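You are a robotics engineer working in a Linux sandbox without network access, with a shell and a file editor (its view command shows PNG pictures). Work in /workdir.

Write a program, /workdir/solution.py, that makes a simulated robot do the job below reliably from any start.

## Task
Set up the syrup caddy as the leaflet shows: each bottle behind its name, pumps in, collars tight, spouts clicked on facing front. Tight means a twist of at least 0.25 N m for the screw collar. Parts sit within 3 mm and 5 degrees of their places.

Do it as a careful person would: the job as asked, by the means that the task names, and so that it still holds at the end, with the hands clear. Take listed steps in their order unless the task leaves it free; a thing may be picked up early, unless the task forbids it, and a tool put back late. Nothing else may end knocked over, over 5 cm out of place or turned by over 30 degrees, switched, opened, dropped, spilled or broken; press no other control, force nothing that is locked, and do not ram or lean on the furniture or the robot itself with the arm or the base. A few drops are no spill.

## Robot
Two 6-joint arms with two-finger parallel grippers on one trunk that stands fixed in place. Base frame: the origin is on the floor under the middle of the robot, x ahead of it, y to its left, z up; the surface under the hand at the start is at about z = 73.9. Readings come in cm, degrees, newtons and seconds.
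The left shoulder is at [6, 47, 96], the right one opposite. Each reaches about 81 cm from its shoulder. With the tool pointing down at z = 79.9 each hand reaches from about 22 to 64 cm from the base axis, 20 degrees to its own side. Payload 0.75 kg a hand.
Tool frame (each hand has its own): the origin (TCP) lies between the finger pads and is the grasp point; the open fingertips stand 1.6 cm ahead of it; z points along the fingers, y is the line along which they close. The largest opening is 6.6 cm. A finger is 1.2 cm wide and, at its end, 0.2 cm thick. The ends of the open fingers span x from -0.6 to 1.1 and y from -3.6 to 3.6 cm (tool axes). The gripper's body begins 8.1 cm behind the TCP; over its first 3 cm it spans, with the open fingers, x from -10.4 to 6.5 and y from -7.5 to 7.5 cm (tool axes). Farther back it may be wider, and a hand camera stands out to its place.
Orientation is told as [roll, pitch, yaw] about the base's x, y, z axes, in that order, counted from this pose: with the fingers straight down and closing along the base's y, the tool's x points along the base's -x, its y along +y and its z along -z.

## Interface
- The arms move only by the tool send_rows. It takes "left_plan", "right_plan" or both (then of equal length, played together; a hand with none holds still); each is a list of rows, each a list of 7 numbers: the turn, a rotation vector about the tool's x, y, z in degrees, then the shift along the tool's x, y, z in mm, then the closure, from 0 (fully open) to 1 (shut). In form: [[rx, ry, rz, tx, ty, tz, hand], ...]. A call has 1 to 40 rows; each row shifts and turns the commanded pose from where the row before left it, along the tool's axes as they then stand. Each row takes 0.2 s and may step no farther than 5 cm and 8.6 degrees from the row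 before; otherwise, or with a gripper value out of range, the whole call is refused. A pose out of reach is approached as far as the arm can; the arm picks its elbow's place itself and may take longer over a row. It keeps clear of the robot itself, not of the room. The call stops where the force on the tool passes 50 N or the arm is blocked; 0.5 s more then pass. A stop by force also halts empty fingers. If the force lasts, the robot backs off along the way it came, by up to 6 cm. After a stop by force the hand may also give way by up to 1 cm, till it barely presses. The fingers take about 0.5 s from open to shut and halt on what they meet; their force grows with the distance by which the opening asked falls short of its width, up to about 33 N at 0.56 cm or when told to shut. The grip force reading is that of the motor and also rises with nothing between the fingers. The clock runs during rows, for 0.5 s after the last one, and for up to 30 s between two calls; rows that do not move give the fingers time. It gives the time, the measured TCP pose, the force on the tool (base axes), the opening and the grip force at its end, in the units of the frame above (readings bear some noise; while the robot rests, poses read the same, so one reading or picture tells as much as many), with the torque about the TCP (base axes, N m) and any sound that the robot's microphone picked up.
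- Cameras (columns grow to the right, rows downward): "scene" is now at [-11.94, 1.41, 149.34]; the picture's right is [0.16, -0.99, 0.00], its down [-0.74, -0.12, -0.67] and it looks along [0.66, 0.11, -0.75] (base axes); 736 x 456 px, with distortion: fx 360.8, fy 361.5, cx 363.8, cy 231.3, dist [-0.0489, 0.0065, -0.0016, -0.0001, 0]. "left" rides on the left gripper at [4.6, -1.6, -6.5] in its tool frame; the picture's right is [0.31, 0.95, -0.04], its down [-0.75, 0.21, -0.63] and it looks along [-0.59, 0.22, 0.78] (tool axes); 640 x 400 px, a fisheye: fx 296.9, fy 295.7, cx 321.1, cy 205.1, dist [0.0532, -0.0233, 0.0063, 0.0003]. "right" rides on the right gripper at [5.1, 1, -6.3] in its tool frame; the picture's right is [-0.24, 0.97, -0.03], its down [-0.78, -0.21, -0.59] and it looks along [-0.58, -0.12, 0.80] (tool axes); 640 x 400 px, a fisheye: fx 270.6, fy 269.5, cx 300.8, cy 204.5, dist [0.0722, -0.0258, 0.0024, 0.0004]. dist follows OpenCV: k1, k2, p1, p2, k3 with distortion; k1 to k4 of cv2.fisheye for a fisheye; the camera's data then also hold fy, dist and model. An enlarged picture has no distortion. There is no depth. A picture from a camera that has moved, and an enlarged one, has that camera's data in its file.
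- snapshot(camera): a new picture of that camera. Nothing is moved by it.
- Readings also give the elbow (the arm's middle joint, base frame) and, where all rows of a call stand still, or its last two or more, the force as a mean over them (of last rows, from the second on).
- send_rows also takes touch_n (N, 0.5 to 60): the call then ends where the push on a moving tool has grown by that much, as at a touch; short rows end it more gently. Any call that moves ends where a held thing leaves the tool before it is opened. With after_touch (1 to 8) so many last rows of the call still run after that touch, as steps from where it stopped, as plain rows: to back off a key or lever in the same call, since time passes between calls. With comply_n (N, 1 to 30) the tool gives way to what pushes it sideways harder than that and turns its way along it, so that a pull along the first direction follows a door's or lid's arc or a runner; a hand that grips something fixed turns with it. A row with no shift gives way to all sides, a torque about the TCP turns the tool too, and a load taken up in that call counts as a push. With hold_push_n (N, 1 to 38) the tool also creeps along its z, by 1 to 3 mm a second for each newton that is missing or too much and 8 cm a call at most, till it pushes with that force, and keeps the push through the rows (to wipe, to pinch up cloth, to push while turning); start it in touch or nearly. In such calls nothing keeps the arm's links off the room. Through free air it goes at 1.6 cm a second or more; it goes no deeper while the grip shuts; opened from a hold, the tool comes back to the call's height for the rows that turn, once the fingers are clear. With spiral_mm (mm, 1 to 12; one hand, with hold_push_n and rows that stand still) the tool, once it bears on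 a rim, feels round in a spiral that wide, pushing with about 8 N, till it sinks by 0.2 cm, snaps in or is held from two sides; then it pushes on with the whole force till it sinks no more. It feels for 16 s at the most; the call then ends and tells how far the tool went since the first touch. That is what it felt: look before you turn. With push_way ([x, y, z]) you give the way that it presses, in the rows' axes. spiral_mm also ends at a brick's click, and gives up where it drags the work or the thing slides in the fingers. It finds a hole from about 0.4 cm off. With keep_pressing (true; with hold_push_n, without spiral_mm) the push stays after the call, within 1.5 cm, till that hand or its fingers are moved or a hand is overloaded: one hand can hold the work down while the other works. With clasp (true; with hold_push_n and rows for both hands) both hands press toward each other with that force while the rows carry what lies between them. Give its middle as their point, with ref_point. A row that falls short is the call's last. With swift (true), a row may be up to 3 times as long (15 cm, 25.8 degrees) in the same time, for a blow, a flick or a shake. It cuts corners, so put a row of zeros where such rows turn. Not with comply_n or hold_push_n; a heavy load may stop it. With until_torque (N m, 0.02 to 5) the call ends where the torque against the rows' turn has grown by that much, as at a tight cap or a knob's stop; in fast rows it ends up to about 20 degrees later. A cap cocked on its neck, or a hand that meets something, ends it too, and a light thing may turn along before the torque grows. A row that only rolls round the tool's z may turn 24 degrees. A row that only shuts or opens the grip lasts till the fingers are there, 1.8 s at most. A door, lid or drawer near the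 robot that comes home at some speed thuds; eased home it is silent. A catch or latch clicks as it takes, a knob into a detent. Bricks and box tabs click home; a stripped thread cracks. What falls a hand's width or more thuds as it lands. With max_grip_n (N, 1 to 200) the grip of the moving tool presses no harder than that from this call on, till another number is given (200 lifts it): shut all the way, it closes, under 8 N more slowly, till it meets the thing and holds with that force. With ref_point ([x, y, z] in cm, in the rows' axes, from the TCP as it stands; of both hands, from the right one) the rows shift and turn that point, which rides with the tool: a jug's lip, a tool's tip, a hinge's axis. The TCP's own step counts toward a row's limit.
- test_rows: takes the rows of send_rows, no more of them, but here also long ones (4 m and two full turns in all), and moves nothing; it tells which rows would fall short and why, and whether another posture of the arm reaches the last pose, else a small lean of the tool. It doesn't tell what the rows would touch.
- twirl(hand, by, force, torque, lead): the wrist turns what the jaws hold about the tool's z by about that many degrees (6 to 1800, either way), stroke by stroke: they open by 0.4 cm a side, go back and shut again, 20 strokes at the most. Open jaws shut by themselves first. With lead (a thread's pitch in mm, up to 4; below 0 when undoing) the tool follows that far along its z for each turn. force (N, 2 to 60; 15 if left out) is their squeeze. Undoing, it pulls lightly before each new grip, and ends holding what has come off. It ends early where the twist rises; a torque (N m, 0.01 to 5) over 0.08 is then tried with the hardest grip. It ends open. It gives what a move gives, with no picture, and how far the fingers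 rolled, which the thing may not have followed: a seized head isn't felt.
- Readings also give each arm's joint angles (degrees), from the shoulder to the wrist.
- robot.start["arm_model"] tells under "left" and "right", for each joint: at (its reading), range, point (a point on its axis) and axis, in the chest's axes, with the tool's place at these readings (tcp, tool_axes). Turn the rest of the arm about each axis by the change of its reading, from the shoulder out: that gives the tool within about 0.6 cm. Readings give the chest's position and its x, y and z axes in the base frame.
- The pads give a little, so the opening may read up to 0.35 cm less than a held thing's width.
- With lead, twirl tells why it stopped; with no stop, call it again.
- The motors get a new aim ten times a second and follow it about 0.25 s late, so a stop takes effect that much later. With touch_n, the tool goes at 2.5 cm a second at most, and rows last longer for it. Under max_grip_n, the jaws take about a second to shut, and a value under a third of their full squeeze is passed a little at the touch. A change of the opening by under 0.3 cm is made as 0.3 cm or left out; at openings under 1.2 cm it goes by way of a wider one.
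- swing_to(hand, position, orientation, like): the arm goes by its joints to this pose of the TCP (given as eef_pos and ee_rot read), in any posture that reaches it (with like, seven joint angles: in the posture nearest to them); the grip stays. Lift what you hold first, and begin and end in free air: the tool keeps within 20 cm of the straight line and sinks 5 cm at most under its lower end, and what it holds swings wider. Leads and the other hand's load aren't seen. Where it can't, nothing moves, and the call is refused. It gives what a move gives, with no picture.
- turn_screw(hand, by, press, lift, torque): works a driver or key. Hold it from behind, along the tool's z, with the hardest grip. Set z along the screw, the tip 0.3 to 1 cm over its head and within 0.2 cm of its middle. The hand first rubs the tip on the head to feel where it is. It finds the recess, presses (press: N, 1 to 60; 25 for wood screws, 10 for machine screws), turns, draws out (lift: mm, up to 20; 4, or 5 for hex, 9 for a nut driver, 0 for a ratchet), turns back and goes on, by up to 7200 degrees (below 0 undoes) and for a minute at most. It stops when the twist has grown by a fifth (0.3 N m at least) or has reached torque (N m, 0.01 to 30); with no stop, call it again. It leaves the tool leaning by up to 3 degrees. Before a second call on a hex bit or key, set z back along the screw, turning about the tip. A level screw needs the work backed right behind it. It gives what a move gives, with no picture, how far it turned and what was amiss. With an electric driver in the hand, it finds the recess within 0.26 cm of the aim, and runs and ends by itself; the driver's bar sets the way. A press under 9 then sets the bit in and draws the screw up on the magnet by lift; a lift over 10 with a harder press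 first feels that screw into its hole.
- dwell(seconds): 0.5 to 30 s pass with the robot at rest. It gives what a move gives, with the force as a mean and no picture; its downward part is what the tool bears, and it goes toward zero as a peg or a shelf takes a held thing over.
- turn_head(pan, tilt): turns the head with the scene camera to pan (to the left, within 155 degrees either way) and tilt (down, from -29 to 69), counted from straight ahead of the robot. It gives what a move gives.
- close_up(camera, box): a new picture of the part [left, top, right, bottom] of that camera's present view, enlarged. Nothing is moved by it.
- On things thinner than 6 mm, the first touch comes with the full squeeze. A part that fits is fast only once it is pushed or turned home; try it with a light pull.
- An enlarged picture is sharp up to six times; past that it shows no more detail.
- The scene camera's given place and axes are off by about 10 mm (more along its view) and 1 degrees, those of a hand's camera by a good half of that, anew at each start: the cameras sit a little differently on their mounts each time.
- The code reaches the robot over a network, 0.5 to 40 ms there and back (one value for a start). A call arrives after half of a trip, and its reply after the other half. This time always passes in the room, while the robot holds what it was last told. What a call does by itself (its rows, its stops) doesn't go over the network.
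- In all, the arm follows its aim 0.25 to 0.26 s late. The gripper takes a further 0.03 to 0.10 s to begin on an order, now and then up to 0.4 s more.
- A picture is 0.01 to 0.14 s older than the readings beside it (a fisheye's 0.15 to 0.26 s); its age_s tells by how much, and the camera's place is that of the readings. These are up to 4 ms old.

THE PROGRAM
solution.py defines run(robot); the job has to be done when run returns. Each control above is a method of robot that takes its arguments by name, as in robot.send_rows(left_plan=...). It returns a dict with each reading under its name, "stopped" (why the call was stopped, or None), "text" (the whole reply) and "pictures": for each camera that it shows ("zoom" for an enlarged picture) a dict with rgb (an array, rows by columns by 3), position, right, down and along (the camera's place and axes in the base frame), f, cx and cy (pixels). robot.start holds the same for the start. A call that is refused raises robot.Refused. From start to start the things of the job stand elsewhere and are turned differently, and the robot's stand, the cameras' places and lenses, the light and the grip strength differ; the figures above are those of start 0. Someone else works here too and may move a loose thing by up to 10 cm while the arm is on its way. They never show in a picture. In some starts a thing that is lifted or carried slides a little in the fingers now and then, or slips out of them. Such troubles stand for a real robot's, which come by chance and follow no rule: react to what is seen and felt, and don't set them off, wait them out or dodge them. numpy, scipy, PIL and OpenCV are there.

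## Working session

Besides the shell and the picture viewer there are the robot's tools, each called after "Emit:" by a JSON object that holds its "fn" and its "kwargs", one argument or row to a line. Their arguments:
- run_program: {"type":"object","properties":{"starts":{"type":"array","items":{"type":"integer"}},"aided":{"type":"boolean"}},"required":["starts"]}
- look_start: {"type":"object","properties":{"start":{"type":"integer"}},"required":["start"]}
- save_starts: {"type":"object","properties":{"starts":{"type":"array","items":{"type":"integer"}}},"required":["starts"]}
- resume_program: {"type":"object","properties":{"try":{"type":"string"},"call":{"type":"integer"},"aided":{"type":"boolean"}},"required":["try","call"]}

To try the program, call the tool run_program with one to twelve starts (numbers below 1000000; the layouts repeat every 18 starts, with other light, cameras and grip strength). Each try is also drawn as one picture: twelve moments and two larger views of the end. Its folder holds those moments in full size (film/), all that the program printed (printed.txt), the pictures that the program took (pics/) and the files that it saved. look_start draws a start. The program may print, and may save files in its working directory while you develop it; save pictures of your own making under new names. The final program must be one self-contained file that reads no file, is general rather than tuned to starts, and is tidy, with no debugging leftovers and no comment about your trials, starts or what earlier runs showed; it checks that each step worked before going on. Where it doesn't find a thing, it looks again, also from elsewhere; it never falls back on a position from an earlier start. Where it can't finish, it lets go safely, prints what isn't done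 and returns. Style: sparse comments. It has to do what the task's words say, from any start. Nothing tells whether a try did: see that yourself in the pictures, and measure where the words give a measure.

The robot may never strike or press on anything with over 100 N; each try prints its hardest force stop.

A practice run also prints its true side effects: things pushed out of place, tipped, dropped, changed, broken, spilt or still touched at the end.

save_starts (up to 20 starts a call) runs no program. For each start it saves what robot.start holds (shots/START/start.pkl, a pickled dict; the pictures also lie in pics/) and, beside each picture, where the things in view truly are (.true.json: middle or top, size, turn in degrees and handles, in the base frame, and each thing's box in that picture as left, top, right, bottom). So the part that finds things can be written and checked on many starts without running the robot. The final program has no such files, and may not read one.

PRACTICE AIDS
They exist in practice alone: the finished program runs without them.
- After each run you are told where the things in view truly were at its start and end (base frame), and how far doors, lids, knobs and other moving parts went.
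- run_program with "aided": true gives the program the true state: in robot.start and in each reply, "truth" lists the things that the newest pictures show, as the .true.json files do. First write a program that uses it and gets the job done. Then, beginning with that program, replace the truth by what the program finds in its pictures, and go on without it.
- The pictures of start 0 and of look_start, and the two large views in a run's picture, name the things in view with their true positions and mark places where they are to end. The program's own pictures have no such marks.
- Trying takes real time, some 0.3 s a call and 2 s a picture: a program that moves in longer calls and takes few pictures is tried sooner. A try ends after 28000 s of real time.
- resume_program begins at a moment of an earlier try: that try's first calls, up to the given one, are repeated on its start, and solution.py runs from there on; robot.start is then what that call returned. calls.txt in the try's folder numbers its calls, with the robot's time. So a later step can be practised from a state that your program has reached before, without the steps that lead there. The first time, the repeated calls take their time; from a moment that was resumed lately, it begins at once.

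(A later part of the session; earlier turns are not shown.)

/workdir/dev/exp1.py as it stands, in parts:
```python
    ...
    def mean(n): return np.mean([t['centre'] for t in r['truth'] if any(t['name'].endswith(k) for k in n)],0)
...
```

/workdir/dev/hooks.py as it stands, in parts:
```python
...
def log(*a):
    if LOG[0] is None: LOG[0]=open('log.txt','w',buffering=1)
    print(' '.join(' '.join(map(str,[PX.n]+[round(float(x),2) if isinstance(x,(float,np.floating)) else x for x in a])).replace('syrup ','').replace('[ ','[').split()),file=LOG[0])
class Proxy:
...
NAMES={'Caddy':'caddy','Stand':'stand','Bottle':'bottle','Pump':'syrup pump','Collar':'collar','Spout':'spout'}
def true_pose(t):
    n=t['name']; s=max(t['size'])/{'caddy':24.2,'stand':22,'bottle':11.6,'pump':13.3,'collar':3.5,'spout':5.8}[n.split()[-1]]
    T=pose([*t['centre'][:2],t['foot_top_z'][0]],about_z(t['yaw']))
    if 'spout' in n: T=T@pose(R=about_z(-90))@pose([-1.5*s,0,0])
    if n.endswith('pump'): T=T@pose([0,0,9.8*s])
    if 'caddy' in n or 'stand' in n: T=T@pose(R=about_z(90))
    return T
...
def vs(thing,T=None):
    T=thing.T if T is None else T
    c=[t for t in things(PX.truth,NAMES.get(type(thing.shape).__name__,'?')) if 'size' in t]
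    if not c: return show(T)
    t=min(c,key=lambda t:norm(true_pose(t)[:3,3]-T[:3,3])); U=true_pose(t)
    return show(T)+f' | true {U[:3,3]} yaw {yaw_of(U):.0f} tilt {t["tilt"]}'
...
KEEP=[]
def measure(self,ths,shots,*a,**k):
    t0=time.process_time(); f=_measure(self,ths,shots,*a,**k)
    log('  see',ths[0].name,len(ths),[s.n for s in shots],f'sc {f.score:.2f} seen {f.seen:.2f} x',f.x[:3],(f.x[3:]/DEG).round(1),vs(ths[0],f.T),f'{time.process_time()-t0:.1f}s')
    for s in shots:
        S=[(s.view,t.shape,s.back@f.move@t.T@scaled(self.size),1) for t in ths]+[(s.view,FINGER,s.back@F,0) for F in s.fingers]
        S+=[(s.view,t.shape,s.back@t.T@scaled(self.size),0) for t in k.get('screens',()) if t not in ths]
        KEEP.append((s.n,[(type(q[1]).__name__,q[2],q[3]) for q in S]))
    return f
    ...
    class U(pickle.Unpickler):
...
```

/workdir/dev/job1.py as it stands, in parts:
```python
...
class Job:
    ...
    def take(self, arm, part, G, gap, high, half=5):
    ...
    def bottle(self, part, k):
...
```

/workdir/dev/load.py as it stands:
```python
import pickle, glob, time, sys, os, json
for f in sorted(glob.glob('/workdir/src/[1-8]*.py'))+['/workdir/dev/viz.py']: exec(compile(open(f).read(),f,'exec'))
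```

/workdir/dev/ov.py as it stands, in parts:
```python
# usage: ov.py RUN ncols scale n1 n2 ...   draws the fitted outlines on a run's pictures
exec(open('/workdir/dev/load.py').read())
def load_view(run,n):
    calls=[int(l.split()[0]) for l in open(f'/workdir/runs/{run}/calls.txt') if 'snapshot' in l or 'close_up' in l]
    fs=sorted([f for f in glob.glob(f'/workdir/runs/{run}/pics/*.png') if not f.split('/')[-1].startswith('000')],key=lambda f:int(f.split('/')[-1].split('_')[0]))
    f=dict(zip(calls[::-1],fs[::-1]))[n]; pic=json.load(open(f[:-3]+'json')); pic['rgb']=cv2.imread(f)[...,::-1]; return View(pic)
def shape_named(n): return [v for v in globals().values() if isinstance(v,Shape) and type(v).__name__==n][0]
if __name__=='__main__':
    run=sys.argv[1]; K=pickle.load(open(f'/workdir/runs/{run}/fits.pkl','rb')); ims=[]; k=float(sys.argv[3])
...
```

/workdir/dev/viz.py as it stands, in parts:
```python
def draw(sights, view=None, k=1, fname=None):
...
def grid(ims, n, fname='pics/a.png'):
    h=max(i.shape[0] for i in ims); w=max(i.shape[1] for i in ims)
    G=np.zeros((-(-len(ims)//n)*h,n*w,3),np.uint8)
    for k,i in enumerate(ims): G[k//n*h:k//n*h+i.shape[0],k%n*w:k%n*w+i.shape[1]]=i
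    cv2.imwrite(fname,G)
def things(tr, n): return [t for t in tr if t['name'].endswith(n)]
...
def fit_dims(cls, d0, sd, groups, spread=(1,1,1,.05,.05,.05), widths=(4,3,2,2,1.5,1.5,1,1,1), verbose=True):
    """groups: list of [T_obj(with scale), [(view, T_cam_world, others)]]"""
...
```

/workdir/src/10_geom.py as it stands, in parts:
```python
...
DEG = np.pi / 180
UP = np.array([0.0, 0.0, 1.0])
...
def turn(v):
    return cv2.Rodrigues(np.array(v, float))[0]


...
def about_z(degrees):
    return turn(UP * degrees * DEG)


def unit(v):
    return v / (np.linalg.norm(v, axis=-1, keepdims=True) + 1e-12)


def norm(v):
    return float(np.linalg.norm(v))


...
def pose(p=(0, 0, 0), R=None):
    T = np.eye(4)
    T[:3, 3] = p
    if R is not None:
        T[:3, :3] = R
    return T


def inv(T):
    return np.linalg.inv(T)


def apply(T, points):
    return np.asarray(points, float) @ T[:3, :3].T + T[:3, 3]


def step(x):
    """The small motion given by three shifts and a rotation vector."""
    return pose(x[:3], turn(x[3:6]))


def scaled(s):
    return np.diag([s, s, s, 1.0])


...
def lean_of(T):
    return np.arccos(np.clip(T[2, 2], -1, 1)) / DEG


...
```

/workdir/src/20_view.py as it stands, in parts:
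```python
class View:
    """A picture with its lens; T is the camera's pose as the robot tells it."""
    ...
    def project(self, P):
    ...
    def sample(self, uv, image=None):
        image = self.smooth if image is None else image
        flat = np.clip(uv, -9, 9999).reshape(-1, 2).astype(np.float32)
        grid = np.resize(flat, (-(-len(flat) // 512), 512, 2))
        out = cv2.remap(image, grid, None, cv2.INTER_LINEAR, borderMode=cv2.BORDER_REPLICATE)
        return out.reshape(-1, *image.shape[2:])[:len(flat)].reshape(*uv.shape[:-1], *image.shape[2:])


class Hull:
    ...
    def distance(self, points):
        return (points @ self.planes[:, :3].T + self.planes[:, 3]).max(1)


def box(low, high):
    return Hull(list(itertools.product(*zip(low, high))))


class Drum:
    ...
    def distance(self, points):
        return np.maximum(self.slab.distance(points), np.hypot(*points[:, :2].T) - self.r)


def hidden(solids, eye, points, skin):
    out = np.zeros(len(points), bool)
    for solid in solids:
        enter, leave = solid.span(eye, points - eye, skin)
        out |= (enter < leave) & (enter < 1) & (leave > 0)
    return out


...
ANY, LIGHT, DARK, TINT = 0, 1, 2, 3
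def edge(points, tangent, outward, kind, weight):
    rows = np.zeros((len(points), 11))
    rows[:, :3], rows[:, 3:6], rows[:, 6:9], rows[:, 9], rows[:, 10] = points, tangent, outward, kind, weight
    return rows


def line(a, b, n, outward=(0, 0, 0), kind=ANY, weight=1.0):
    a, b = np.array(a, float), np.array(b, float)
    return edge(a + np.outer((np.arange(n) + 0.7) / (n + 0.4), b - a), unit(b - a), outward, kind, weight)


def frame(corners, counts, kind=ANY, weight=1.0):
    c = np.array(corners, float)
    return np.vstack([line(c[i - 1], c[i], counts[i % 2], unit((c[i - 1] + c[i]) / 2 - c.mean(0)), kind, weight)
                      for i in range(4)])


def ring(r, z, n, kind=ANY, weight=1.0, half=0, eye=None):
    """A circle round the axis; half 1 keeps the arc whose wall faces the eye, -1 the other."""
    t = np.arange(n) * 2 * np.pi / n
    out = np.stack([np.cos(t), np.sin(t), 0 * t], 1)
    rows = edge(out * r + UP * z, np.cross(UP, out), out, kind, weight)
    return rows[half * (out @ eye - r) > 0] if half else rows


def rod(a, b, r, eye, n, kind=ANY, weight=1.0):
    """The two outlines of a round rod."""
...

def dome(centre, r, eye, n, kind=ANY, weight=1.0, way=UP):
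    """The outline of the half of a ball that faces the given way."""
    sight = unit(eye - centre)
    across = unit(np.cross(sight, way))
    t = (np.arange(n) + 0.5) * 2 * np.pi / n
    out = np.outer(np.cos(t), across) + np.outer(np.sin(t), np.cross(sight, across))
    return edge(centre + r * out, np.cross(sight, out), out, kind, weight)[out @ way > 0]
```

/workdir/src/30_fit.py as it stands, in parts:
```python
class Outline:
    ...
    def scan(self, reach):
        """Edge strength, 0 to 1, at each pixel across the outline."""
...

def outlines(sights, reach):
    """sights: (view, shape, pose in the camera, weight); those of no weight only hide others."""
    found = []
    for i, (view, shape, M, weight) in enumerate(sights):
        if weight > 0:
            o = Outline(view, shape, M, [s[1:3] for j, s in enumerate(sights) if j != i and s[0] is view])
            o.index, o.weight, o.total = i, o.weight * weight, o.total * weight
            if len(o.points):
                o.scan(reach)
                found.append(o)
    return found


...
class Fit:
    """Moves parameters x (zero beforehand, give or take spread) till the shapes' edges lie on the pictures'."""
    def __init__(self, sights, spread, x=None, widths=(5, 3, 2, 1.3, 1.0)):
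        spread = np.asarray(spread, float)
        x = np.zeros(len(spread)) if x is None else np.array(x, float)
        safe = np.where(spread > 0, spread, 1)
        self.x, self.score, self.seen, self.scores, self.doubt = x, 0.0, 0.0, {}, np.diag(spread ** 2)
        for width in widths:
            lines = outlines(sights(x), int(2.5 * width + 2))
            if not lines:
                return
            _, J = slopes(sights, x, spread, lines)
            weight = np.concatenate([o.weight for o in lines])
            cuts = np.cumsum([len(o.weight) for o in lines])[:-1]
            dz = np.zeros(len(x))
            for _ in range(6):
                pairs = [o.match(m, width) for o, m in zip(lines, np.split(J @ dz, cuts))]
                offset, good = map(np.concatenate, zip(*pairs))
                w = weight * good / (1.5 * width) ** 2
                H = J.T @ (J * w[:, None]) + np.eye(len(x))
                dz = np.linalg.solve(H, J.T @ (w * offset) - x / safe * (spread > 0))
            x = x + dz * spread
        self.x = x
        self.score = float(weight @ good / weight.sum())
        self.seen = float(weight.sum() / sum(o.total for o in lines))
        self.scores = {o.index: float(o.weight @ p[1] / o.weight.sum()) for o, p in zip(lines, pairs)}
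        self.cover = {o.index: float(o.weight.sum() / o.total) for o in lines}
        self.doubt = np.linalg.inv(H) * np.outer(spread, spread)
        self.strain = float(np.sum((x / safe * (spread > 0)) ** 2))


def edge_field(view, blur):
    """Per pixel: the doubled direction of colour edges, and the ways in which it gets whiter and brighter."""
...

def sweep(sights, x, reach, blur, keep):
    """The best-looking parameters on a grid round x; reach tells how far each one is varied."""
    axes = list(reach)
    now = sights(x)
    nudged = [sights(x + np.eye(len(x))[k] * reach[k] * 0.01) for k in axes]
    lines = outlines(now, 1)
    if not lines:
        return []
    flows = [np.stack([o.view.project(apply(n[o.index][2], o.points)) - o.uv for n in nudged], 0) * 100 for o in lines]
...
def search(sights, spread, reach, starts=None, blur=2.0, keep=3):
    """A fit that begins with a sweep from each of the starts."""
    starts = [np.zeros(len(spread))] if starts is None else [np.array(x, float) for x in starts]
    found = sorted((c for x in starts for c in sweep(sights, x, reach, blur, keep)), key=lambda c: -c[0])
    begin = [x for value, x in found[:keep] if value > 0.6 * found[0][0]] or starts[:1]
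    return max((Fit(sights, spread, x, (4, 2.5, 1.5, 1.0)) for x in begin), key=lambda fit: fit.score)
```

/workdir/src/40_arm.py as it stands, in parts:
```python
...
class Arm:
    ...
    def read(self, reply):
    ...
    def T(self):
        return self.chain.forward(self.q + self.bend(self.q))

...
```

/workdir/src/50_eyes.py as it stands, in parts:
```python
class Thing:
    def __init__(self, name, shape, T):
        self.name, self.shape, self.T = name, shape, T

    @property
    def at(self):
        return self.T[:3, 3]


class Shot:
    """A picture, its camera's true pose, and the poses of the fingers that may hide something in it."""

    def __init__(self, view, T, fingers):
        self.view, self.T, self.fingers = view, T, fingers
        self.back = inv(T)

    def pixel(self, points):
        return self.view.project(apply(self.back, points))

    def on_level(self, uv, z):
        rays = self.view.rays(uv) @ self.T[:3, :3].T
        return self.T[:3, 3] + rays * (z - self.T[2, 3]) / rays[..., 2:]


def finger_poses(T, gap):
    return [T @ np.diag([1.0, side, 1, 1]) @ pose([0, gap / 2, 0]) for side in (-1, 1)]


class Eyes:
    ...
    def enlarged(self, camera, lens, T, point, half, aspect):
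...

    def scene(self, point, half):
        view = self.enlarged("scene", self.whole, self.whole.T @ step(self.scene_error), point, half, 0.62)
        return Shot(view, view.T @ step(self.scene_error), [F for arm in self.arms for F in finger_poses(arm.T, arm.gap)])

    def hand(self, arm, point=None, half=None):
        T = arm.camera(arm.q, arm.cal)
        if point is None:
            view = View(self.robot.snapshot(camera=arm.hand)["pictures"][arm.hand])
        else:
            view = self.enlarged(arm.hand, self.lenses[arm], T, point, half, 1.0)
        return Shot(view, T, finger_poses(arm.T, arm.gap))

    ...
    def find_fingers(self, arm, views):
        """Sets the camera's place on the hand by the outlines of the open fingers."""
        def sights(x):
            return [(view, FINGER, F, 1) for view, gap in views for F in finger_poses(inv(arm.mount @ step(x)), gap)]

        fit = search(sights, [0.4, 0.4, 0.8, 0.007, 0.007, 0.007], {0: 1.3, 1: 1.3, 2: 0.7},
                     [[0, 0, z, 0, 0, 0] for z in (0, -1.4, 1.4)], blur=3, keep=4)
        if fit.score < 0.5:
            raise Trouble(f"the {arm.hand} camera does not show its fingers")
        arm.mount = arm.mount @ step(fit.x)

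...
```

View /workdir/pics/a.png

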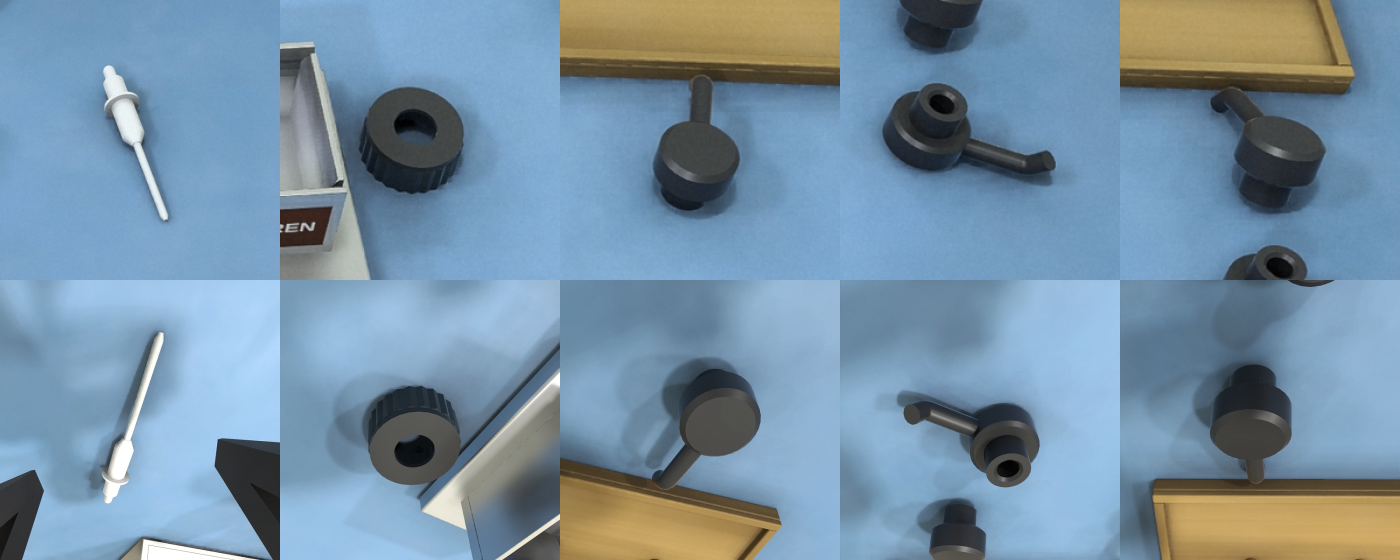

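```bash
cd /workdir && python - <<'EOF'
import re
s=open('src/20_view.py').read()
i=s.index('def dome(')
s=s[:i]+'''def rim(r, z, face, eye, n, kind, weight=1.0):
    """The arc of a round end, facing up (1) or down (-1), that lies on the outline."""
    return ring(r, z, n, kind, weight, -1 if face * (eye[2] - z) > 0 else 1, eye)


'''+s[i:]
open('src/20_view.py','w').write(s)
EOF
cat > t.py <<'EOF'
exec(open('dev/ov.py').read().split("if __name__")[0])
class PP(Shape):
    names='fr ft sr st nr nt nr2 br bb tr te tr2'.split()
    def __init__(s,d):
        s.d=d; fr,ft,sr,st,nr,nt,nr2,br,bb,tr,te,tr2=d
        s.solids=[Drum(fr,0,ft),Drum(sr,0,st),Drum(br,bb,0),Drum(nr,0,nt-.2),Drum(tr,te+.4,0)]
    def edges(s,eye):
        fr,ft,sr,st,nr,nt,nr2,br,bb,tr,te,tr2=s.d
        return np.vstack([rim(fr,ft,1,eye,28,LIGHT),rim(fr,0,-1,eye,28,LIGHT),rod(UP*.4,UP*st,sr,eye,7,LIGHT),rim(sr,st,1,eye,16,LIGHT),
          rod(UP*2.4,UP*3.2,nr,eye,3,LIGHT),rim(nr2,nt,1,eye,12,LIGHT),rod(UP*bb,UP*-.3,br,eye,7,LIGHT),rod(UP*-9.3,UP*-3.2,tr,eye,14,LIGHT),rim(tr2,te,-1,eye,8,LIGHT)])
class SP(Shape):
    names='hr h0 h1 tr tz sr nr z0 x1 z1 x2 z2 r2 hole'.split()
    def __init__(s,d):
        s.d=d; hr,h0,h1,tr,tz,sr,nr,z0,x1,z1,x2,z2,r2,hole=d
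        s.solids=[Drum(hr,h0,h1),Drum(tr,h0,tz),Drum(sr,0,1.4),box([0,-.25,z1-.2],[x1,.25,z1+.25])]
    def edges(s,eye):
        hr,h0,h1,tr,tz,sr,nr,z0,x1,z1,x2,z2,r2,hole=s.d
        a,b=np.array([x1,0,z1]),np.array([x2,0,z2])
        return np.vstack([rim(hr,h1,1,eye,32,DARK),rod(UP*h0,UP*h1,hr,eye,4,DARK),rim(hr,h0,-1,eye,32,DARK,.6),ring(tr,tz,24,ANY,.4),rod(UP*0,UP*1.2,sr,eye,4,DARK),
           rim(sr,0,-1,eye,16,DARK,.7),rod([1.5,0,z0],a,nr,eye,10,DARK),dome(b,r2,eye,10,DARK,.7,unit(b-a)),ring(hole,0,12,DARK,.5)])
V={n:load_view('012_start1',n) for n in(149,150,151,152,153,156,159,162,165,168)}
def init(shape,n,centre,core,rests):
    v=V[n]; best=None
    for R0 in rests:
      for yaw in range(0,360,12):
        R=about_z(yaw)@R0; T=pose(np.array(centre)-R@core*1.035,R)@scaled(1.035)
        S=lambda x,T=T:[(v,shape,inv(v.T)@pose(x[:3])@T@step(np.r_[0,0,0,x[3:]]),1)]
        c=sweep(S,np.zeros(6),{0:2.5,1:2.5},4,1)
        if c and(best is None or c[0][0]>best[0]): best=c[0][0],c[0][1],S
    f=search(best[2],[2,2,2,.1,.1,.1],{0:.4,1:.4,2:1},[best[1]],blur=3); print(n,round(f.score,2),end='; ')
    return [v.T@best[2](f.x)[0][2],[(v,inv(v.T),[])]]
d0=[1.2,.12,.7,2.1,.4,3.5,.25,.72,-2.3,.25,-9.8,.12]
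G=[init(PP(d0),n,[59.1,-8.1,74.6],[0,0,-3.15],[turn([0,84*DEG,0])]) for n in(149,156)]
d=fit_dims(PP,d0,[.02,.05,.05,.1,.05,0,.1,.05,0,.05,0,.05],G,spread=(2,2,2,.1,.1,.1)); ims=[]
def dr(sh,G):
    for g in G:
        v=g[1][0][0]; a=draw([(v,sh,g[1][0][1]@g[0]@step(g[2]),1)]); h,w=a.shape[:2]; c=min(h,w)//2 if isinstance(sh,PP) else (130 if h!=w else int(h*.36))
        ims.append(cv2.resize(a[h//2-c:h//2+c,w//2-c:w//2+c],(330,330),interpolation=cv2.INTER_AREA))
dr(PP(d),G)
d0=[1.4,1.38,2.45,1.22,2.6,.8,.35,2.05,3.65,1.95,4,1.35,.35,.45]
G=[init(SP(d0),n,c,[1.5,0,1.3],[turn([0,a*DEG,0])]) for ns,c,a in(((151,162),[42,-31.7,75],0),((152,165),[33.9,-42.8,75],180),((153,168),[41.4,-43.4,74.7],20)) for n in ns]
d=fit_dims(SP,d0,[0,.1,.1,.1,.03,.05,.05,.1,.1,.1,.2,.2,.1,.1],G,spread=(2,2,2,.1,.1,.1)); dr(SP(d),G)
grid(ims,4)
EOF
python t.py
```

```text
149 0.7; 156 0.66; fr=1.209 ft=0.120 sr=0.700 st=2.157 nr=0.404 nt=3.500 nr2=0.274 br=0.751 bb=-2.300 tr=0.244 te=-9.800 tr2=0.125 score 0.728
151 0.7; 162 0.56; 152 0.63; 165 0.54; 153 0.56; 168 0.46; hr=1.400 h0=1.311 h1=2.452 tr=1.213 tz=2.632 sr=0.832 nr=0.358 z0=2.027 x1=3.650 z1=1.957 x2=4.029 z2=1.385 r2=0.387 hole=0.434 score 0.638
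```

View /workdir/pics/a.png

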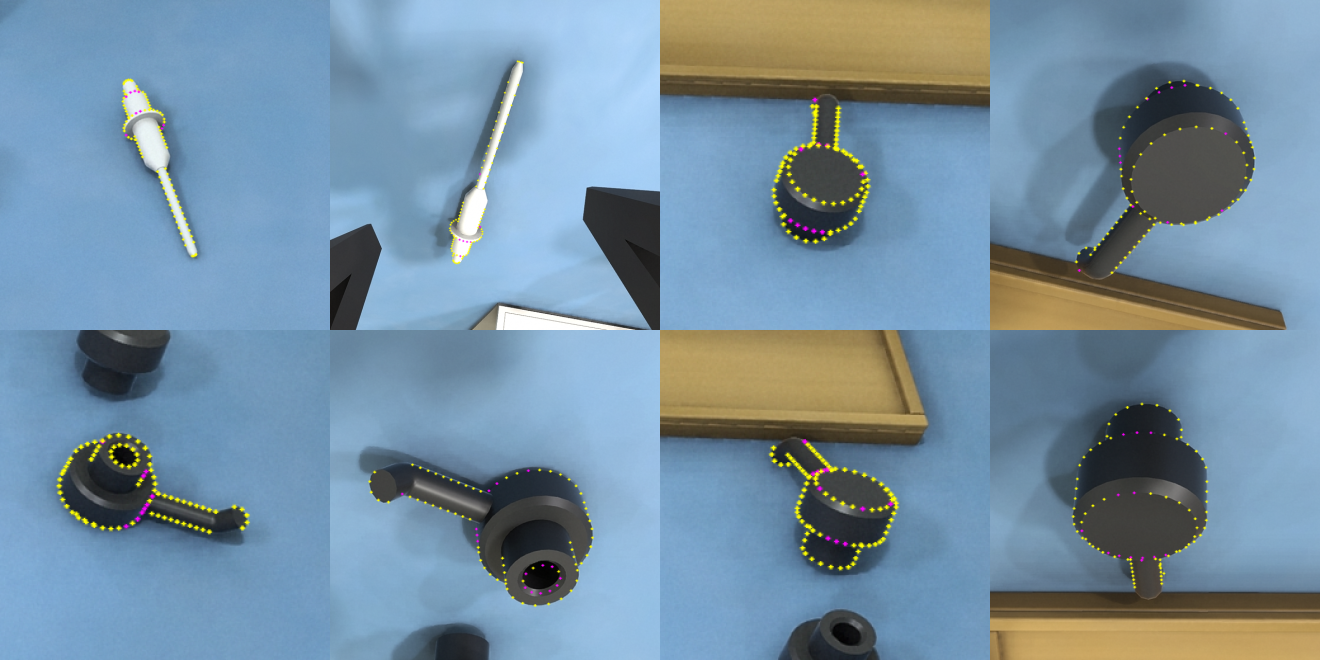

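```bash
cd /workdir && mkdir -p old && cp -r src old/src_v1 && cat > src/35_shapes.py <<'EOF'
# Shapes in cm at their nominal size. The caddy's and the stand's x points away from their front.
POCKET_PITCH, POCKET_FLOOR, POCKET_RIM = 7.82, 0.85, 4.96
NECK_TOP, STEM_TOP, NIB_TOP, TUBE_END = 11.6, 2.15, 3.5, -9.8
TRAY_FLOOR, RACK_X, RACK_TOP = 0.8, 6.6, 11.2


def level_frame(x0, x1, y0, y1, z, counts, kind=ANY, weight=1.0):
    return frame([[x0, y0, z], [x0, y1, z], [x1, y1, z], [x1, y0, z]], counts, kind, weight)


def upright_frame(x, y0, y1, z0, z1, counts, kind):
    return frame([[x, y0, z0], [x, y1, z0], [x, y1, z1], [x, y0, z1]], counts, kind)


def lattice(low, high, pitch):
    return np.array(list(itertools.product(*[np.linspace(a, b, int(np.ceil((b - a) / pitch)) + 1)
                                             for a, b in zip(low, high)])))


def hoops(*sizes):
    return np.vstack([ring(r, z, 12)[:, :3] for r, z in sizes])


def resting(pitch, roll=0, yaws=range(0, 360, 15)):
    return [about_z(yaw) @ turn([0, pitch * DEG, 0]) @ turn([roll * DEG, 0, 0]) for yaw in yaws]


class Shape:
    """solids and points give the bulk; core lies within reach of a patch of the given tone;
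    upright and fallen list the ways in which the thing rests."""

    fallen = []

    def edges(self, eye):
        return self.rows


class Part(Shape):
    """Gripped at its core, which then lies at pad in the tool's frame; it goes on from rise above its seat."""

    pad, weight = np.array([0.3, 0, 1.1]), 0.0
    turns = range(0, 360, 20)


class Finger(Shape):
    solids = [Hull([[0.86, 0, 1.6], [0.86, 0.22, 1.6], [-0.12, 0, 1.6], [-0.12, 0.22, 1.6], [-3.2, 0.8, -7],
                    [1.1, 0.8, -7], [1.9, 2.4, -3.5], [-1.9, 2.4, -3.5], [1.9, 2.4, -7]]),
              box([-2.1, 1.7, -8], [1.8, 3.5, -2.2])]
    rows = np.vstack([line([0.86, 0, 1.6], [-0.12, 0, 1.6], 8, [0, -0.3, 1], DARK),
                      line([-0.12, 0, 1.6], [-2.11, 0.54, -4], 16, [-1, 0, 0], DARK),
                      line([0.86, 0.22, 1.6], [1.55, 1.68, -1.8], 16, [0.5, 1, 0], DARK)])


class Caddy(Shape):
    name, tone, core, reach = "caddy", ANY, UP * 2.5, 7
    upright = resting(0, yaws=range(-50, 51, 5))
    points = lattice([-4.55, -12.1, 0], [4.55, 12.1, 0], 1.5)

    def __init__(self):
        self.solids = [box([-4.55, -12.1, 0], [4.55, 12.1, 0.87])]
        rows = [level_frame(-4.55, 4.55, -12.1, 12.1, z, (12, 30), ANY, w) for z, w in ((0, 0.3), (0.87, 0.6))]
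        for y in (-POCKET_PITCH, 0, POCKET_PITCH):
            self.solids.append(box([-3.11, y - 3.11, 0], [3.11, y + 3.11, POCKET_RIM]))
            rows += [level_frame(-a, a, y - a, y + a, POCKET_RIM, (8, 8), kind, 0.6)
                     for a, kind in ((3.11, LIGHT), (2.875, DARK))]
            rows += [line([i, y + j, 0.87], [i, y + j, POCKET_RIM], 4, weight=0.3)
                     for i in (-3.11, 3.11) for j in (-3.11, 3.11)]
            rows.append(upright_frame(-3.15, y - 2.7, y + 2.7, 1.6, 4.18, (5, 9), TINT))
        self.rows = np.vstack(rows)


class Stand(Shape):
    name, tone, core, reach = "stand", ANY, UP * 0.8, 7
    upright = resting(0, yaws=range(-50, 51, 5))
    points = lattice([-10, -11, 0], [10, 11, 0], 22)
    solids = ([box([-10, -11, 0], [10, 11, TRAY_FLOOR - 0.1]), box([5, -9.5, 8.85], [8.2, 9.5, RACK_TOP - 0.15])]
              + [box([5.7, y - 1, 0], [7.5, y + 1, 9]) for y in (-8, 8)])
    rows = np.vstack([level_frame(-10, 10, -11, 11, z, (20, 20)) for z in (0, 1.1)]
                     + [level_frame(5, 8.2, -9.5, 9.5, z, (4, 20)) for z in (8.85, RACK_TOP)]
                     + [line([x, y, 1], [x, y, 8.85], 6) for x in (5.7, 7.5) for y in (-9, -7, 7, 9)])


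class Bottle(Part):
    name, tone, core, reach = "bottle", LIGHT, UP * 10.75, 2
    width, opening, rise, weight = 2.35, 4.5, 4.8, 0.3
    turns = range(0, 360, 90)
    upright, fallen = resting(0, yaws=range(0, 90, 10)), resting(90, yaws=range(0, 360, 6))
    solids = [Hull([[i * x, j * y, z] for i in (-1, 1) for j in (-1, 1) for x, y in ((2.5, 2.15), (2.15, 2.5))
                    for z in (0.2, 8.9)]), Drum(1.2, 8, NECK_TOP)]
    points = np.vstack([lattice([-2.45, -2.45, 0], [2.45, 2.45, 9], 2), hoops((1.35, NECK_TOP))])

    def edges(self, eye):
        rows = [rim(1.35, NECK_TOP, 1, eye, 24, LIGHT), ring(0.85, NECK_TOP, 24, DARK),
                rod([0, 0, 10.4], [0, 0, 11.3], 1.33, eye, 3, LIGHT, 0.5), ring(1.25, 10.03, 24, LIGHT, 0.7, 1, eye)]
        for R in map(about_z, self.turns):
            x, y, z = eye @ R
            face = []
            if x > 2.5 + 0.2 * norm(eye):
                face.append(upright_frame(2.5, -2.12, 2.12, 4.66, 7.47, (5, 8), LIGHT))
            if (x > 2.5) != (z < 0):
                face.append(line([2.44, -2.2, 0.08], [2.44, 2.2, 0.08], 6, weight=0.5))
            if (x > 2.5) != (z > 9.1):
                face.append(line([2.44, -2.2, 9.1], [2.44, 2.2, 9.1], 7))
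            if (x > 2.5) != (y > 2.5):
                corner = rod([2.15, 2.15, 0.3], [2.15, 2.15, 8.8], 0.35, eye @ R, 12)
                face.append(corner[corner[:, 6] + corner[:, 7] > 0])
            rows += [edge(*(f[:, k:k + 3] @ R.T for k in (0, 3, 6)), f[:, 9], f[:, 10]) for f in face]
        return np.vstack(rows)


class Pump(Part):
    name, tone, core, reach = "pump", LIGHT, UP * 1.1, 2
    width, opening, rise = 1.24, 3.2, 10.6
    upright, fallen = [np.eye(3)], resting(84, yaws=range(0, 360, 5))
    solids = [Drum(1.2, 0, 0.12), Drum(0.7, -2.3, STEM_TOP), Drum(0.4, 0, 3.3), Drum(0.24, -9.4, 0)]
    points = hoops((1.2, 0), (0.3, NIB_TOP), (0.75, -2.3), (0.25, -5), (0.25, -7.5), (0.2, TUBE_END))

    def edges(self, eye):
        return np.vstack([rim(1.2, 0.12, 1, eye, 28, LIGHT), rim(1.2, 0.02, -1, eye, 28, LIGHT),
                          rod(UP * 0.4, UP * STEM_TOP, 0.7, eye, 7, LIGHT), rim(0.7, STEM_TOP, 1, eye, 16, LIGHT, 0.7),
                          rod(UP * 2.4, UP * 3.2, 0.4, eye, 3, LIGHT), rim(0.28, NIB_TOP, 1, eye, 12, LIGHT),
                          rod(UP * -2.3, UP * -0.3, 0.75, eye, 6, LIGHT), rod(UP * -9.3, UP * -3.2, 0.245, eye, 14, ANY, 0.7),
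                          rim(0.13, TUBE_END, -1, eye, 8, ANY, 0.7)])


class Collar(Part):
    name, tone, core, reach = "collar", DARK, UP * 0.95, 1.6
    width, opening, rise = 3.36, 5.0, 4.3
    upright, fallen = [np.eye(3)], resting(180, yaws=[0]) + resting(90)
    solids = [Drum(1.71, 0, 1.69)]
    points = hoops((1.75, 0), (1.75, 1.69))

    def edges(self, eye):
        rows = [rim(1.71, 1.69, 1, eye, 36, DARK), rim(1.76, 0, -1, eye, 36, DARK, 0.7), ring(0.76, 1.69, 20),
                ring(1.42, 0, 20), rod(UP * 0.1, UP * 1.6, 1.75, eye, 5, DARK, 0.7)]
        if not 0 < eye[2] < 1.69:
            rows.append(ring(1.71, 1.69 * (eye[2] > 0), 36, ANY, 0.5, 1, eye))
        return np.vstack(rows)


class Spout(Part):
    name, tone, core, reach = "spout", DARK, UP * 1.9, 1.2
    width, opening, rise, pad = 2.65, 4.5, 1.9, np.array([0.25, 0, 1.0])
    turns = [0]
    upright = resting(0)
    fallen = resting(20) + resting(180) + [R for roll in (-90, -66, 66, 90) for R in resting(15, roll)]
    solids = [Drum(1.4, 1.32, 2.45), Drum(1.21, 1.32, 2.62), Drum(0.82, 0, 1.4), box([0, -0.25, 1.75], [3.9, 0.25, 2.2])]
    points = np.vstack([hoops((0.82, 0), (1.4, 1.32), (1.4, 2.45), (1.2, 2.62)),
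                        lattice([2, -0.3, 1.7], [3.8, 0.3, 2.3], 0.7), lattice([4.2, -0.3, 1.15], [4.2, 0.3, 1.15], 1)])

    def edges(self, eye):
        bend, mouth = np.array([3.65, 0, 1.96]), np.array([4.03, 0, 1.38])
        return np.vstack([rim(1.4, 2.45, 1, eye, 32, DARK), rod(UP * 1.32, UP * 2.45, 1.4, eye, 4, DARK),
                          rim(1.4, 1.32, -1, eye, 32, DARK, 0.5), ring(1.21, 2.62, 24, ANY, 0.4),
                          rod(UP * 0, UP * 1.2, 0.82, eye, 4, DARK), rim(0.82, 0, -1, eye, 16, DARK, 0.7),
                          ring(0.43, 0, 12, DARK, 0.5), rod([1.5, 0, 2.03], bend, 0.36, eye, 10, DARK),
                          dome(mouth, 0.38, eye, 10, DARK, 0.7, unit(mouth - bend))])


FINGER, CADDY, STAND, BOTTLE, PUMP, COLLAR, SPOUT = Finger(), Caddy(), Stand(), Bottle(), Pump(), Collar(), Spout()
EOF
python - <<'EOF'
s=open('/workdir/src/30_fit.py').read()
i=s.index('def sweep(')
s=s[:i]+'''def sweep(sights, reach, blur, keep):
    """The best-looking parameters on a grid; reach tells how far each one is varied."""
    axes = list(reach)
    lines = outlines(sights(np.zeros(6)))
    if not lines:
        return []
    nudged = [sights(np.eye(6)[k] * reach[k] * 0.01) for k in axes]
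    flows = [np.stack([o.view.project(apply(n[o.index][2], o.points)) - o.uv for n in nudged], 0) * 100 for o in lines]
    pixels = np.sqrt((np.concatenate(flows, 1) ** 2).sum(2).mean(1))
    counts = np.ceil(pixels / (1.3 * blur))
    counts = np.ceil(counts * min(1.0, (20000 / np.prod(2 * counts + 1)) ** (1 / len(axes))))
    trials = np.stack(np.meshgrid(*[np.arange(-n, n + 1) / max(n, 1) for n in counts]), -1).reshape(-1, len(axes))
    total = np.zeros(len(trials))
    for o, flow in zip(lines, flows):
        field = edge_field(o.view, blur)
        (nx, ny), kind = o.normal.T, o.kind
        white, dark = (kind == TINT) * 1.0 - (kind == LIGHT), kind == DARK
        plain = np.where(kind == ANY, 1.0, 0.5)
        wanted = np.stack([plain * (nx * nx - ny * ny), plain * 2 * nx * ny,
                           white * nx, white * ny, dark * nx, dark * ny], 1) * o.weight[:, None]
        for i in range(0, len(trials), 500):
            u, v = [np.clip(o.uv[:, k] + 0.5 + trials[i:i + 500] @ flow[..., k], 0, top - 1).astype(int)
                    for k, top in enumerate((o.view.w, o.view.h))]
            found = field.reshape(-1, 6).take(v * o.view.w + u, 0)
            total[i:i + 500] += found.reshape(len(u), -1) @ wanted.ravel().astype(np.float32)
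    total /= sum(0.7 * o.weight.sum() + 0.3 * o.total for o in lines)
    best = []
    for _ in range(keep):
        i = total.argmax()
        if total[i] <= 0:
            break
        x = np.zeros(6)
        x[axes] = trials[i] * [reach[k] for k in axes]
        best.append((total[i], x))
        total[np.linalg.norm((trials - trials[i]) * pixels, axis=1) < 2.5 * blur] = 0
    return best


def search(guesses, spread, reach, blur=3.0, keep=3):
    """The best fit that begins with a sweep round one of the guesses; its guess tells which."""
    found = sorted(((value, i, x) for i, sights in enumerate(guesses) for value, x in sweep(sights, reach, blur, keep)),
                   key=lambda c: -c[0])
    fits = []
    for _, i, x in [c for c in found[:keep] if c[0] > 0.6 * found[0][0]] or [(0, 0, None)]:
        fits.append(Fit(guesses[i], spread, x, (4, 2.5, 1.5, 1.0)))
        fits[-1].guess = i
    return max(fits, key=lambda fit: fit.score * (0.7 + 0.3 * fit.seen))
'''
s=s.replace("def outlines(sights, reach):","def outlines(sights, reach=0):").replace("""                o.scan(reach)
                found.append(o)""","""                found.append(o)
                if reach:
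                    o.scan(reach)""")
s=s.replace("""        self.x, self.score, self.seen, self.scores, self.doubt = x, 0.0, 0.0, {}, np.diag(spread ** 2)""","""        self.x, self.score, self.seen, self.guess, self.doubt = x, 0.0, 0.0, 0, np.diag(spread ** 2)""")
s=s.replace("""        self.scores = {o.index: float(o.weight @ p[1] / o.weight.sum()) for o, p in zip(lines, pairs)}
        self.cover = {o.index: float(o.weight.sum() / o.total) for o in lines}
""","").replace("""        self.strain = float(np.sum((x / safe * (spread > 0)) ** 2))
""","")
open('/workdir/src/30_fit.py','w').write(s)

s=open('/workdir/src/50_eyes.py').read()
a=s.index('class Thing'); b=s.index('class Shot')
s=s[:a]+'''class Thing:
    def __init__(self, shape, T):
        self.shape, self.T = shape, T

    @property
    def at(self):
        return self.T[:3, 3]


'''+s[b:]
a=s.index('    def measure('); b=s.index('        if fit.score < 0.5:')
s=s[:a]+'''    def screens(self, shot, T, things, margin):
        """Those of the things that may stand between the camera and what lies at T."""
        eye = shot.T[:3, 3]
        sight = unit(T[:3, 3] - eye)
        return [(shot.view, t.shape, shot.back @ t.T @ scaled(self.size), 0) for t in things
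                if norm(np.cross(t.at - eye, sight)) < np.abs(t.shape.points).max() * 1.5 + margin]

    def measure(self, things, shots, spread, reach=None, screens=(), pivot=None, guesses=None, **options):
        """Fits things as one body, moved about the pivot; the fit's move takes them to where they are seen."""
        lead, size = things[0], scaled(self.size)
        pivot = pose(apply(lead.T @ size, lead.shape.core)) if pivot is None else pivot
        leaps = [np.eye(4)] if guesses is None else [T @ inv(lead.T) for T in guesses]
        hiding = [(s.view, FINGER, s.back @ F, 0) for s in shots for F in s.fingers]
        for s in shots:
            hiding += self.screens(s, pivot, [t for t in screens if t not in things], np.abs(lead.shape.points).max())

        def moved(leap, x):
            about = pose(apply(leap, pivot[:3, 3]), pivot[:3, :3])
            return about @ step(x) @ inv(about) @ leap

        def sights(leap, x):
            move = moved(leap, x)
            return [(s.view, t.shape, s.back @ move @ t.T @ size, 1) for s in shots for t in things] + hiding

        trials = [functools.partial(sights, leap) for leap in leaps]
        fit = search(trials, spread, reach, **options) if reach else Fit(trials[0], spread)
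        fit.move = moved(leaps[fit.guess], fit.x)
        fit.T = fit.move @ lead.T
        return fit

    def find_fingers(self, arm, views):
        """Sets the camera's place on the hand by the outlines of the open fingers."""
        def sights(mount, x):
            return [(view, FINGER, F, 1) for view, gap in views for F in finger_poses(inv(mount @ step(x)), gap)]

        mounts = [arm.mount @ pose(UP * z) for z in (0, -1.4, 1.4)]
        fit = search([functools.partial(sights, mount) for mount in mounts], [0.4, 0.4, 0.8, 0.007, 0.007, 0.007],
                     {0: 1.3, 1: 1.3, 2: 0.7}, keep=4)
'''+s[b:]
s=s.replace("arm.mount = arm.mount @ step(fit.x)","arm.mount = mounts[fit.guess] @ step(fit.x)")
open('/workdir/src/50_eyes.py','w').write(s)
EOF
cat > src/60_world.py <<'EOF'
FOUND = 0.45


@functools.lru_cache(maxsize=None)
def hand_points(gap):
    """Points that fill the gripper, in the tool's frame, and the room that each of them should have."""
    layers = [(1.6, -0.1, 0.9, 0, 0.25), (0.8, -0.4, 1.0, 0.1, 0.6), (0, -0.7, 1.2, 0.15, 0.9),
              (-1.1, -1.1, 1.4, 0.25, 1.4), (-2.3, -2.1, 1.8, 0.4, 3.3), (-4, -2.1, 1.9, 0.5, 3.5), (-6, -2.8, 1.9, 0.7, 3.5)]
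    finger = np.vstack([lattice([x0, gap / 2 + y0, z], [x1, gap / 2 + y1, z], 1.2) for z, x0, x1, y0, y1 in layers])
    points = np.vstack([finger, finger * [1, -1, 1], lattice([-2.5, -7.5, -11], [2, 7.5, -8.1], 2.3),
                        lattice([4, -3, -9], [6.7, 3, -5.2], 2), lattice([-10.8, -2.6, -12], [-4.5, 2.6, -8.1], 2.2),
                        hoops((4.5, -14), (4.5, -18), (5, -23))])
    return points, np.clip(0.3 + 0.18 * (1.6 - points[:, 2]), 0.3, 1.8)


class World:
    """Knows where the things on the table are, and finds them in the scene camera's pictures."""

    def __init__(self, eyes):
        self.eyes, self.things = eyes, []
        self.caddy = self.stand = None
        shot = eyes.scene()
        self.cloth = np.median(shot.colour(lattice([26, -30, eyes.table], [42, 30, eyes.table], 2)), 0)

    def core(self, thing):
        return apply(thing.T, thing.shape.core * self.eyes.size)

    def toned(self, colour, tone):
        """Where a colour, judged against the table's, is black (DARK), white (LIGHT) or just not the table's."""
        red, green, blue = np.moveaxis((colour + 5) / (self.cloth + 5), -1, 0)
        warmth = np.log(red / blue)
        if tone == DARK:
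            return (red < 0.9) & (blue < 0.6) & (warmth < 0.8)
        if tone == LIGHT:
            return (red > 1.25) & (green > 0.9) & (warmth > 0.15) & (warmth < 0.85)
        return (warmth > 0.18) | (green > 1.3 * blue)

    def distances(self, points, but=()):
        """How far each point lies from the nearest thing or the table."""
        size = self.eyes.size
        least = points[:, 2] - self.eyes.table
        for thing in self.things:
            local = apply(inv(thing.T), points) / size
            near = np.abs(local).max(1) < np.abs(thing.shape.points).max() + 4
            if thing not in but and near.any():
                found = [solid.distance(local[near]) * size for solid in thing.shape.solids]
                least[near] = np.min(found + [least[near]], 0)
        return least

    def free_table(self):
        """A function that tells how far points lie inside the bare table, with the caddy thought away."""
        shot, table = self.eyes.scene(), self.eyes.table
        cells = lattice([20, -50, table], [70, 50, table], 0.5)
        back = inv(self.caddy.T @ scaled(self.eyes.size))
        bare = ~self.toned(shot.colour(cells), ANY)
        bare |= hidden(CADDY.solids, apply(back, shot.T[:3, 3]), apply(back, cells), 0.8)
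        bare = cv2.medianBlur(bare.reshape(101, 201).astype(np.uint8), 3)
        depth = 0.5 * (cv2.distanceTransform(bare, cv2.DIST_L2, 5) - cv2.distanceTransform(1 - bare, cv2.DIST_L2, 5))
        return lambda points: depth[tuple(np.rint(np.clip((points[:, :2] - [20, -50]) * 2, 0, [100, 200])).astype(int).T)]

    def floor(self, shape, at):
        """The height of what a thing would rest on at this place."""
        size = self.eyes.size
        if self.stand and np.abs(apply(inv(self.stand.T), at)[:2] / [10, 11]).max() < size:
            return self.stand.at[2] + TRAY_FLOOR * size
        return self.eyes.table + (0.4 if shape is BOTTLE else 0)

    def laid(self, shape, R, shot, uv):
        """The pose of a thing that rests with these axes and whose core shows at uv."""
        size = self.eyes.size
        core = R @ shape.core * size
        if shape is PUMP and R[2, 2] > 0.9:
            level = self.stand.at[2] + RACK_TOP * size + core[2]
        else:
            height = core[2] - (shape.points @ R[2]).min() * size
            level = self.floor(shape, shot.on_level(uv, self.eyes.table + height)) + height
        return pose(shot.on_level(uv, level) - core, R)

    def patches(self, shot, shape):
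        """The middles of patches of the shape's tone that no known thing accounts for."""
        view, size, eye = shot.view, self.eyes.size, shot.T[:3, 3]
        mask = cv2.medianBlur(self.toned(view.smooth, shape.tone).astype(np.uint8), 5) * view.usable
        depth = cv2.distanceTransform(mask, cv2.DIST_L2, 5)
        per_cm = view.f[0] / norm(shot.on_level(view.c, self.eyes.table) - eye)
        found = []
        while depth.max() > per_cm * {ANY: 2, DARK: 0.55, LIGHT: 0.3}[shape.tone]:
            v, u = np.unravel_index(depth.argmax(), depth.shape)
            radius, at = depth[v, u] / per_cm, shot.on_level(np.array([u, v]), self.eyes.table + 1.3)
            cv2.circle(depth, (int(u), int(v)), int(per_cm * max(1.3 * radius, shape.reach)), 0, -1)
            backs = [(t, inv(t.T @ scaled(size))) for t in self.things if t is not self.stand]
            known = any(hidden(t.shape.solids, apply(B, eye), apply(B, [at]), 0.1)[0] for t, B in backs)
            if not known and 19 < at[0] < 88 and abs(at[1]) < 62 and (shape.tone == ANY or radius < 3):
                found.append(np.array([u, v], float))
        return found

    def identify(self, shape, rests, shot, uv, blur=2.0):
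        """The best fit of the shape, in one of the ways to rest, to what shows at uv."""
        guesses = [self.laid(shape, R, shot, uv) for R in rests]
        lean = 0.12 if isinstance(shape, Part) else 0.02
        spread = [shape.reach, shape.reach, 0.4 if isinstance(shape, Part) else 4, lean, lean, 0.15]
        return self.eyes.measure([Thing(shape, guesses[0])], [shot], spread, {0: shape.reach, 1: shape.reach},
                                 self.things, guesses=guesses, blur=blur, keep=2 + len(rests) // 30)

    def hunt(self, shape, count, rests, near):
        """Looks over the table, first near the given y, for more things of a shape, and takes them in."""
        eyes, found = self.eyes, []
        for y in sorted((-32, -2, 28), key=lambda y: abs(y - near)):
            if len(found) == count:
                break
            wide = eyes.scene(np.array([47, y, eyes.table]), 34)
            fits = [self.identify(shape, rests, wide, uv, 1.5 + 0.25 * shape.reach) for uv in self.patches(wide, shape)]
            for fit in sorted((f for f in fits if f.score > FOUND - 0.05 and f.seen > 0.45), key=lambda f: -f.score)[:8]:
                thing = Thing(shape, fit.T)
                taken = any(norm(self.core(t) - self.core(thing)) < 2.2 for t in self.things if t is not self.stand)
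                if len(found) < count and not taken and self.confirm(thing):
                    self.things.append(thing)
                    found.append(thing)
        return found

    def confirm(self, thing):
        """Takes a closer look; a black part has to fit better than the other kind, in every way that these rest."""
        shape, core = thing.shape, self.core(thing)
        shot = self.eyes.scene(core, 16 if isinstance(shape, Part) else 24)
        if shape.tone == DARK:
            fits = {kind: self.identify(kind, kind.upright + kind.fallen, shot, shot.pixel(core), 3) for kind in (COLLAR, SPOUT)}
        else:
            fits = {shape: self.identify(shape, [thing.T[:3, :3]], shot, shot.pixel(core), 3)}
        thing.T = fits[shape].T
        return fits[shape].score >= max(FOUND, *(fit.score for fit in fits.values()))

    def syrup_colour(self, bottle):
        shot = self.eyes.scene(bottle.at, 16)
        T = bottle.T @ scaled(self.eyes.size)
        eye = apply(inv(T), shot.T[:3, 3])
        R = max(map(about_z, BOTTLE.turns), key=lambda R: eye @ R[:, 0])
        patch = np.vstack([lattice([2.5, -1.8, 1.5], [2.5, 1.8, 4.2], 0.5), lattice([2.5, -1.8, 7.8], [2.5, 1.8, 8.8], 0.3)])
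        return np.median(shot.colour(apply(T, patch @ R.T)), 0)

    def name_colours(self):
        shot, T = self.eyes.scene(self.caddy.at, 19), self.caddy.T @ scaled(self.eyes.size)
        plate = lattice([-3.15, -2.4, 1.9], [-3.15, 2.4, 3.9], 0.15)
        return [np.median(shot.colour(apply(T, plate + [0, k * POCKET_PITCH, 0])), 0) for k in (-1, 0, 1)]
EOF
python - <<'EOF'
s=open('/workdir/src/50_eyes.py').read()
a=s.index('    def scene('); b=s.index('    def hand(')
s=s[:a]+'''    def scene(self, point=None, half=None):
        if point is None:
            view = View(self.robot.snapshot(camera="scene")["pictures"]["scene"])
        else:
            view = self.enlarged("scene", self.whole, self.whole.T @ step(self.scene_error), point, half, 0.62)
        fingers = [F for arm in self.arms if not arm.parked for F in finger_poses(arm.T, arm.gap)]
        return Shot(view, view.T @ step(self.scene_error), fingers)

'''+s[b:]
s=s.replace('''    def on_level(''','''    def colour(self, points):
        return self.view.sample(self.pixel(points))

    def on_level(''')
open('/workdir/src/50_eyes.py','w').write(s)
EOF
cat > dev/offline.py <<'EOF'
exec(open('/workdir/dev/load.py').read())
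src=open('/workdir/dev/hooks.py').read()
exec(src[src.index('NAMES='):src.index('def vs(')])
class FakeEyes(Eyes):
    def __init__(s,pics,truth):
        s.views=[View(p) for p in pics]; s.arms=[]; c=things(truth,'caddy')[0]; s.size=max(c['size'])/24.2; s.table=c['foot_top_z'][0]
    def scene(s,point=None,half=None):
        if point is None: v=s.views[0]
        else:
            def cost(v):
                P=apply(inv(v.T),point); uv=v.project(P); return abs(np.log(368/v.f[0]*P[2]/half))+(np.abs((uv-v.c)/v.c).max())**4*1.5
            v=min(s.views[1:],key=cost)
        return Shot(v,v.T,[])
def datasets():
    for st in range(4):
        D=pickle.load(open(f'/workdir/runs/005_start{st}/data.pkl','rb')); yield st,[D[k] for k in('scene','caddy','bottles','pumps','tray','wideL','wideR')],D['truth']
    for st in(4,5,7,9):
        E=pickle.load(open(f'/workdir/runs/007_start{st}/data.pkl','rb')); E=E['out'] if isinstance(E,dict) else E; yield st,[e['pic'] for e in E[:7]],E[0]['truth']
EOF
cat > t.py <<'EOF'
exec(open('dev/offline.py').read())
_id=World.identify; REC=[]
def identify(s,shape,rests,shot,uv,blur=2.):
    f=_id(s,shape,rests,shot,uv,blur); REC.append((shape,blur==3,f)); return f
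World.identify=identify
for st,pics,truth in datasets():
    E=FakeEyes(pics,truth); W=World(E); print('START',st)
    for shape,n,y in((CADDY,1,-2),(STAND,1,-32),(BOTTLE,3,28),(PUMP,3,-32),(COLLAR,3,-32),(SPOUT,3,-32)):
        t0=time.time(); REC.clear(); F=W.hunt(shape,n,shape.upright,y)
        if shape is CADDY: W.caddy=F[0]
        if shape is STAND: W.stand=F[0]
        TT=[true_pose(t) for t in things(truth,NAMES[type(shape).__name__])]
        err=lambda T:min([norm(T[:3,3]-U[:3,3]) for U in TT]+[99])
        good=[f.score for s_,c,f in REC if not c and err(f.T)<3]; bad=[f.score for s_,c,f in REC if not c and err(f.T)>=3 and f.seen>.45]
        print(f'  {shape.name} {len(F)} err',[round(err(t.T),1) for t in F],'lean',[int(lean_of(t.T)) for t in F],'wide',np.round(sorted(good)[::-1][:n],2),'bad',len(bad),round(max(bad+[0]),2),'close',[round(f.score,2) for s_,c,f in REC if c],f'{time.time()-t0:.0f}s')
EOF
python t.py
```

```text
START 0
  caddy 1 err [0.8] lean [0] wide [0.76] bad 11 0.71 close [0.76] 3s
  stand 1 err [99] lean [1] wide [] bad 9 0.41 close [0.48] 1s
  bottle 3 err [0.7, 0.8, 0.7] lean [0, 0, 0] wide [0.79 0.79 0.79] bad 98 0.33 close [0.78, 0.75, 0.73] 5s
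  pump 0 err [] lean [] wide [] bad 258 0.37 close [] 6s
  collar 0 err [] lean [] wide [] bad 6 0.4 close [] 0s
  spout 0 err [] lean [] wide [] bad 9 0.4 close [] 1s
START 1Traceback (most recent call last):
  File "/workdir/t.py", line 10, in <module>
    if shape is CADDY: W.caddy=F[0]
                               ~^^^
IndexError: list index out of range
```

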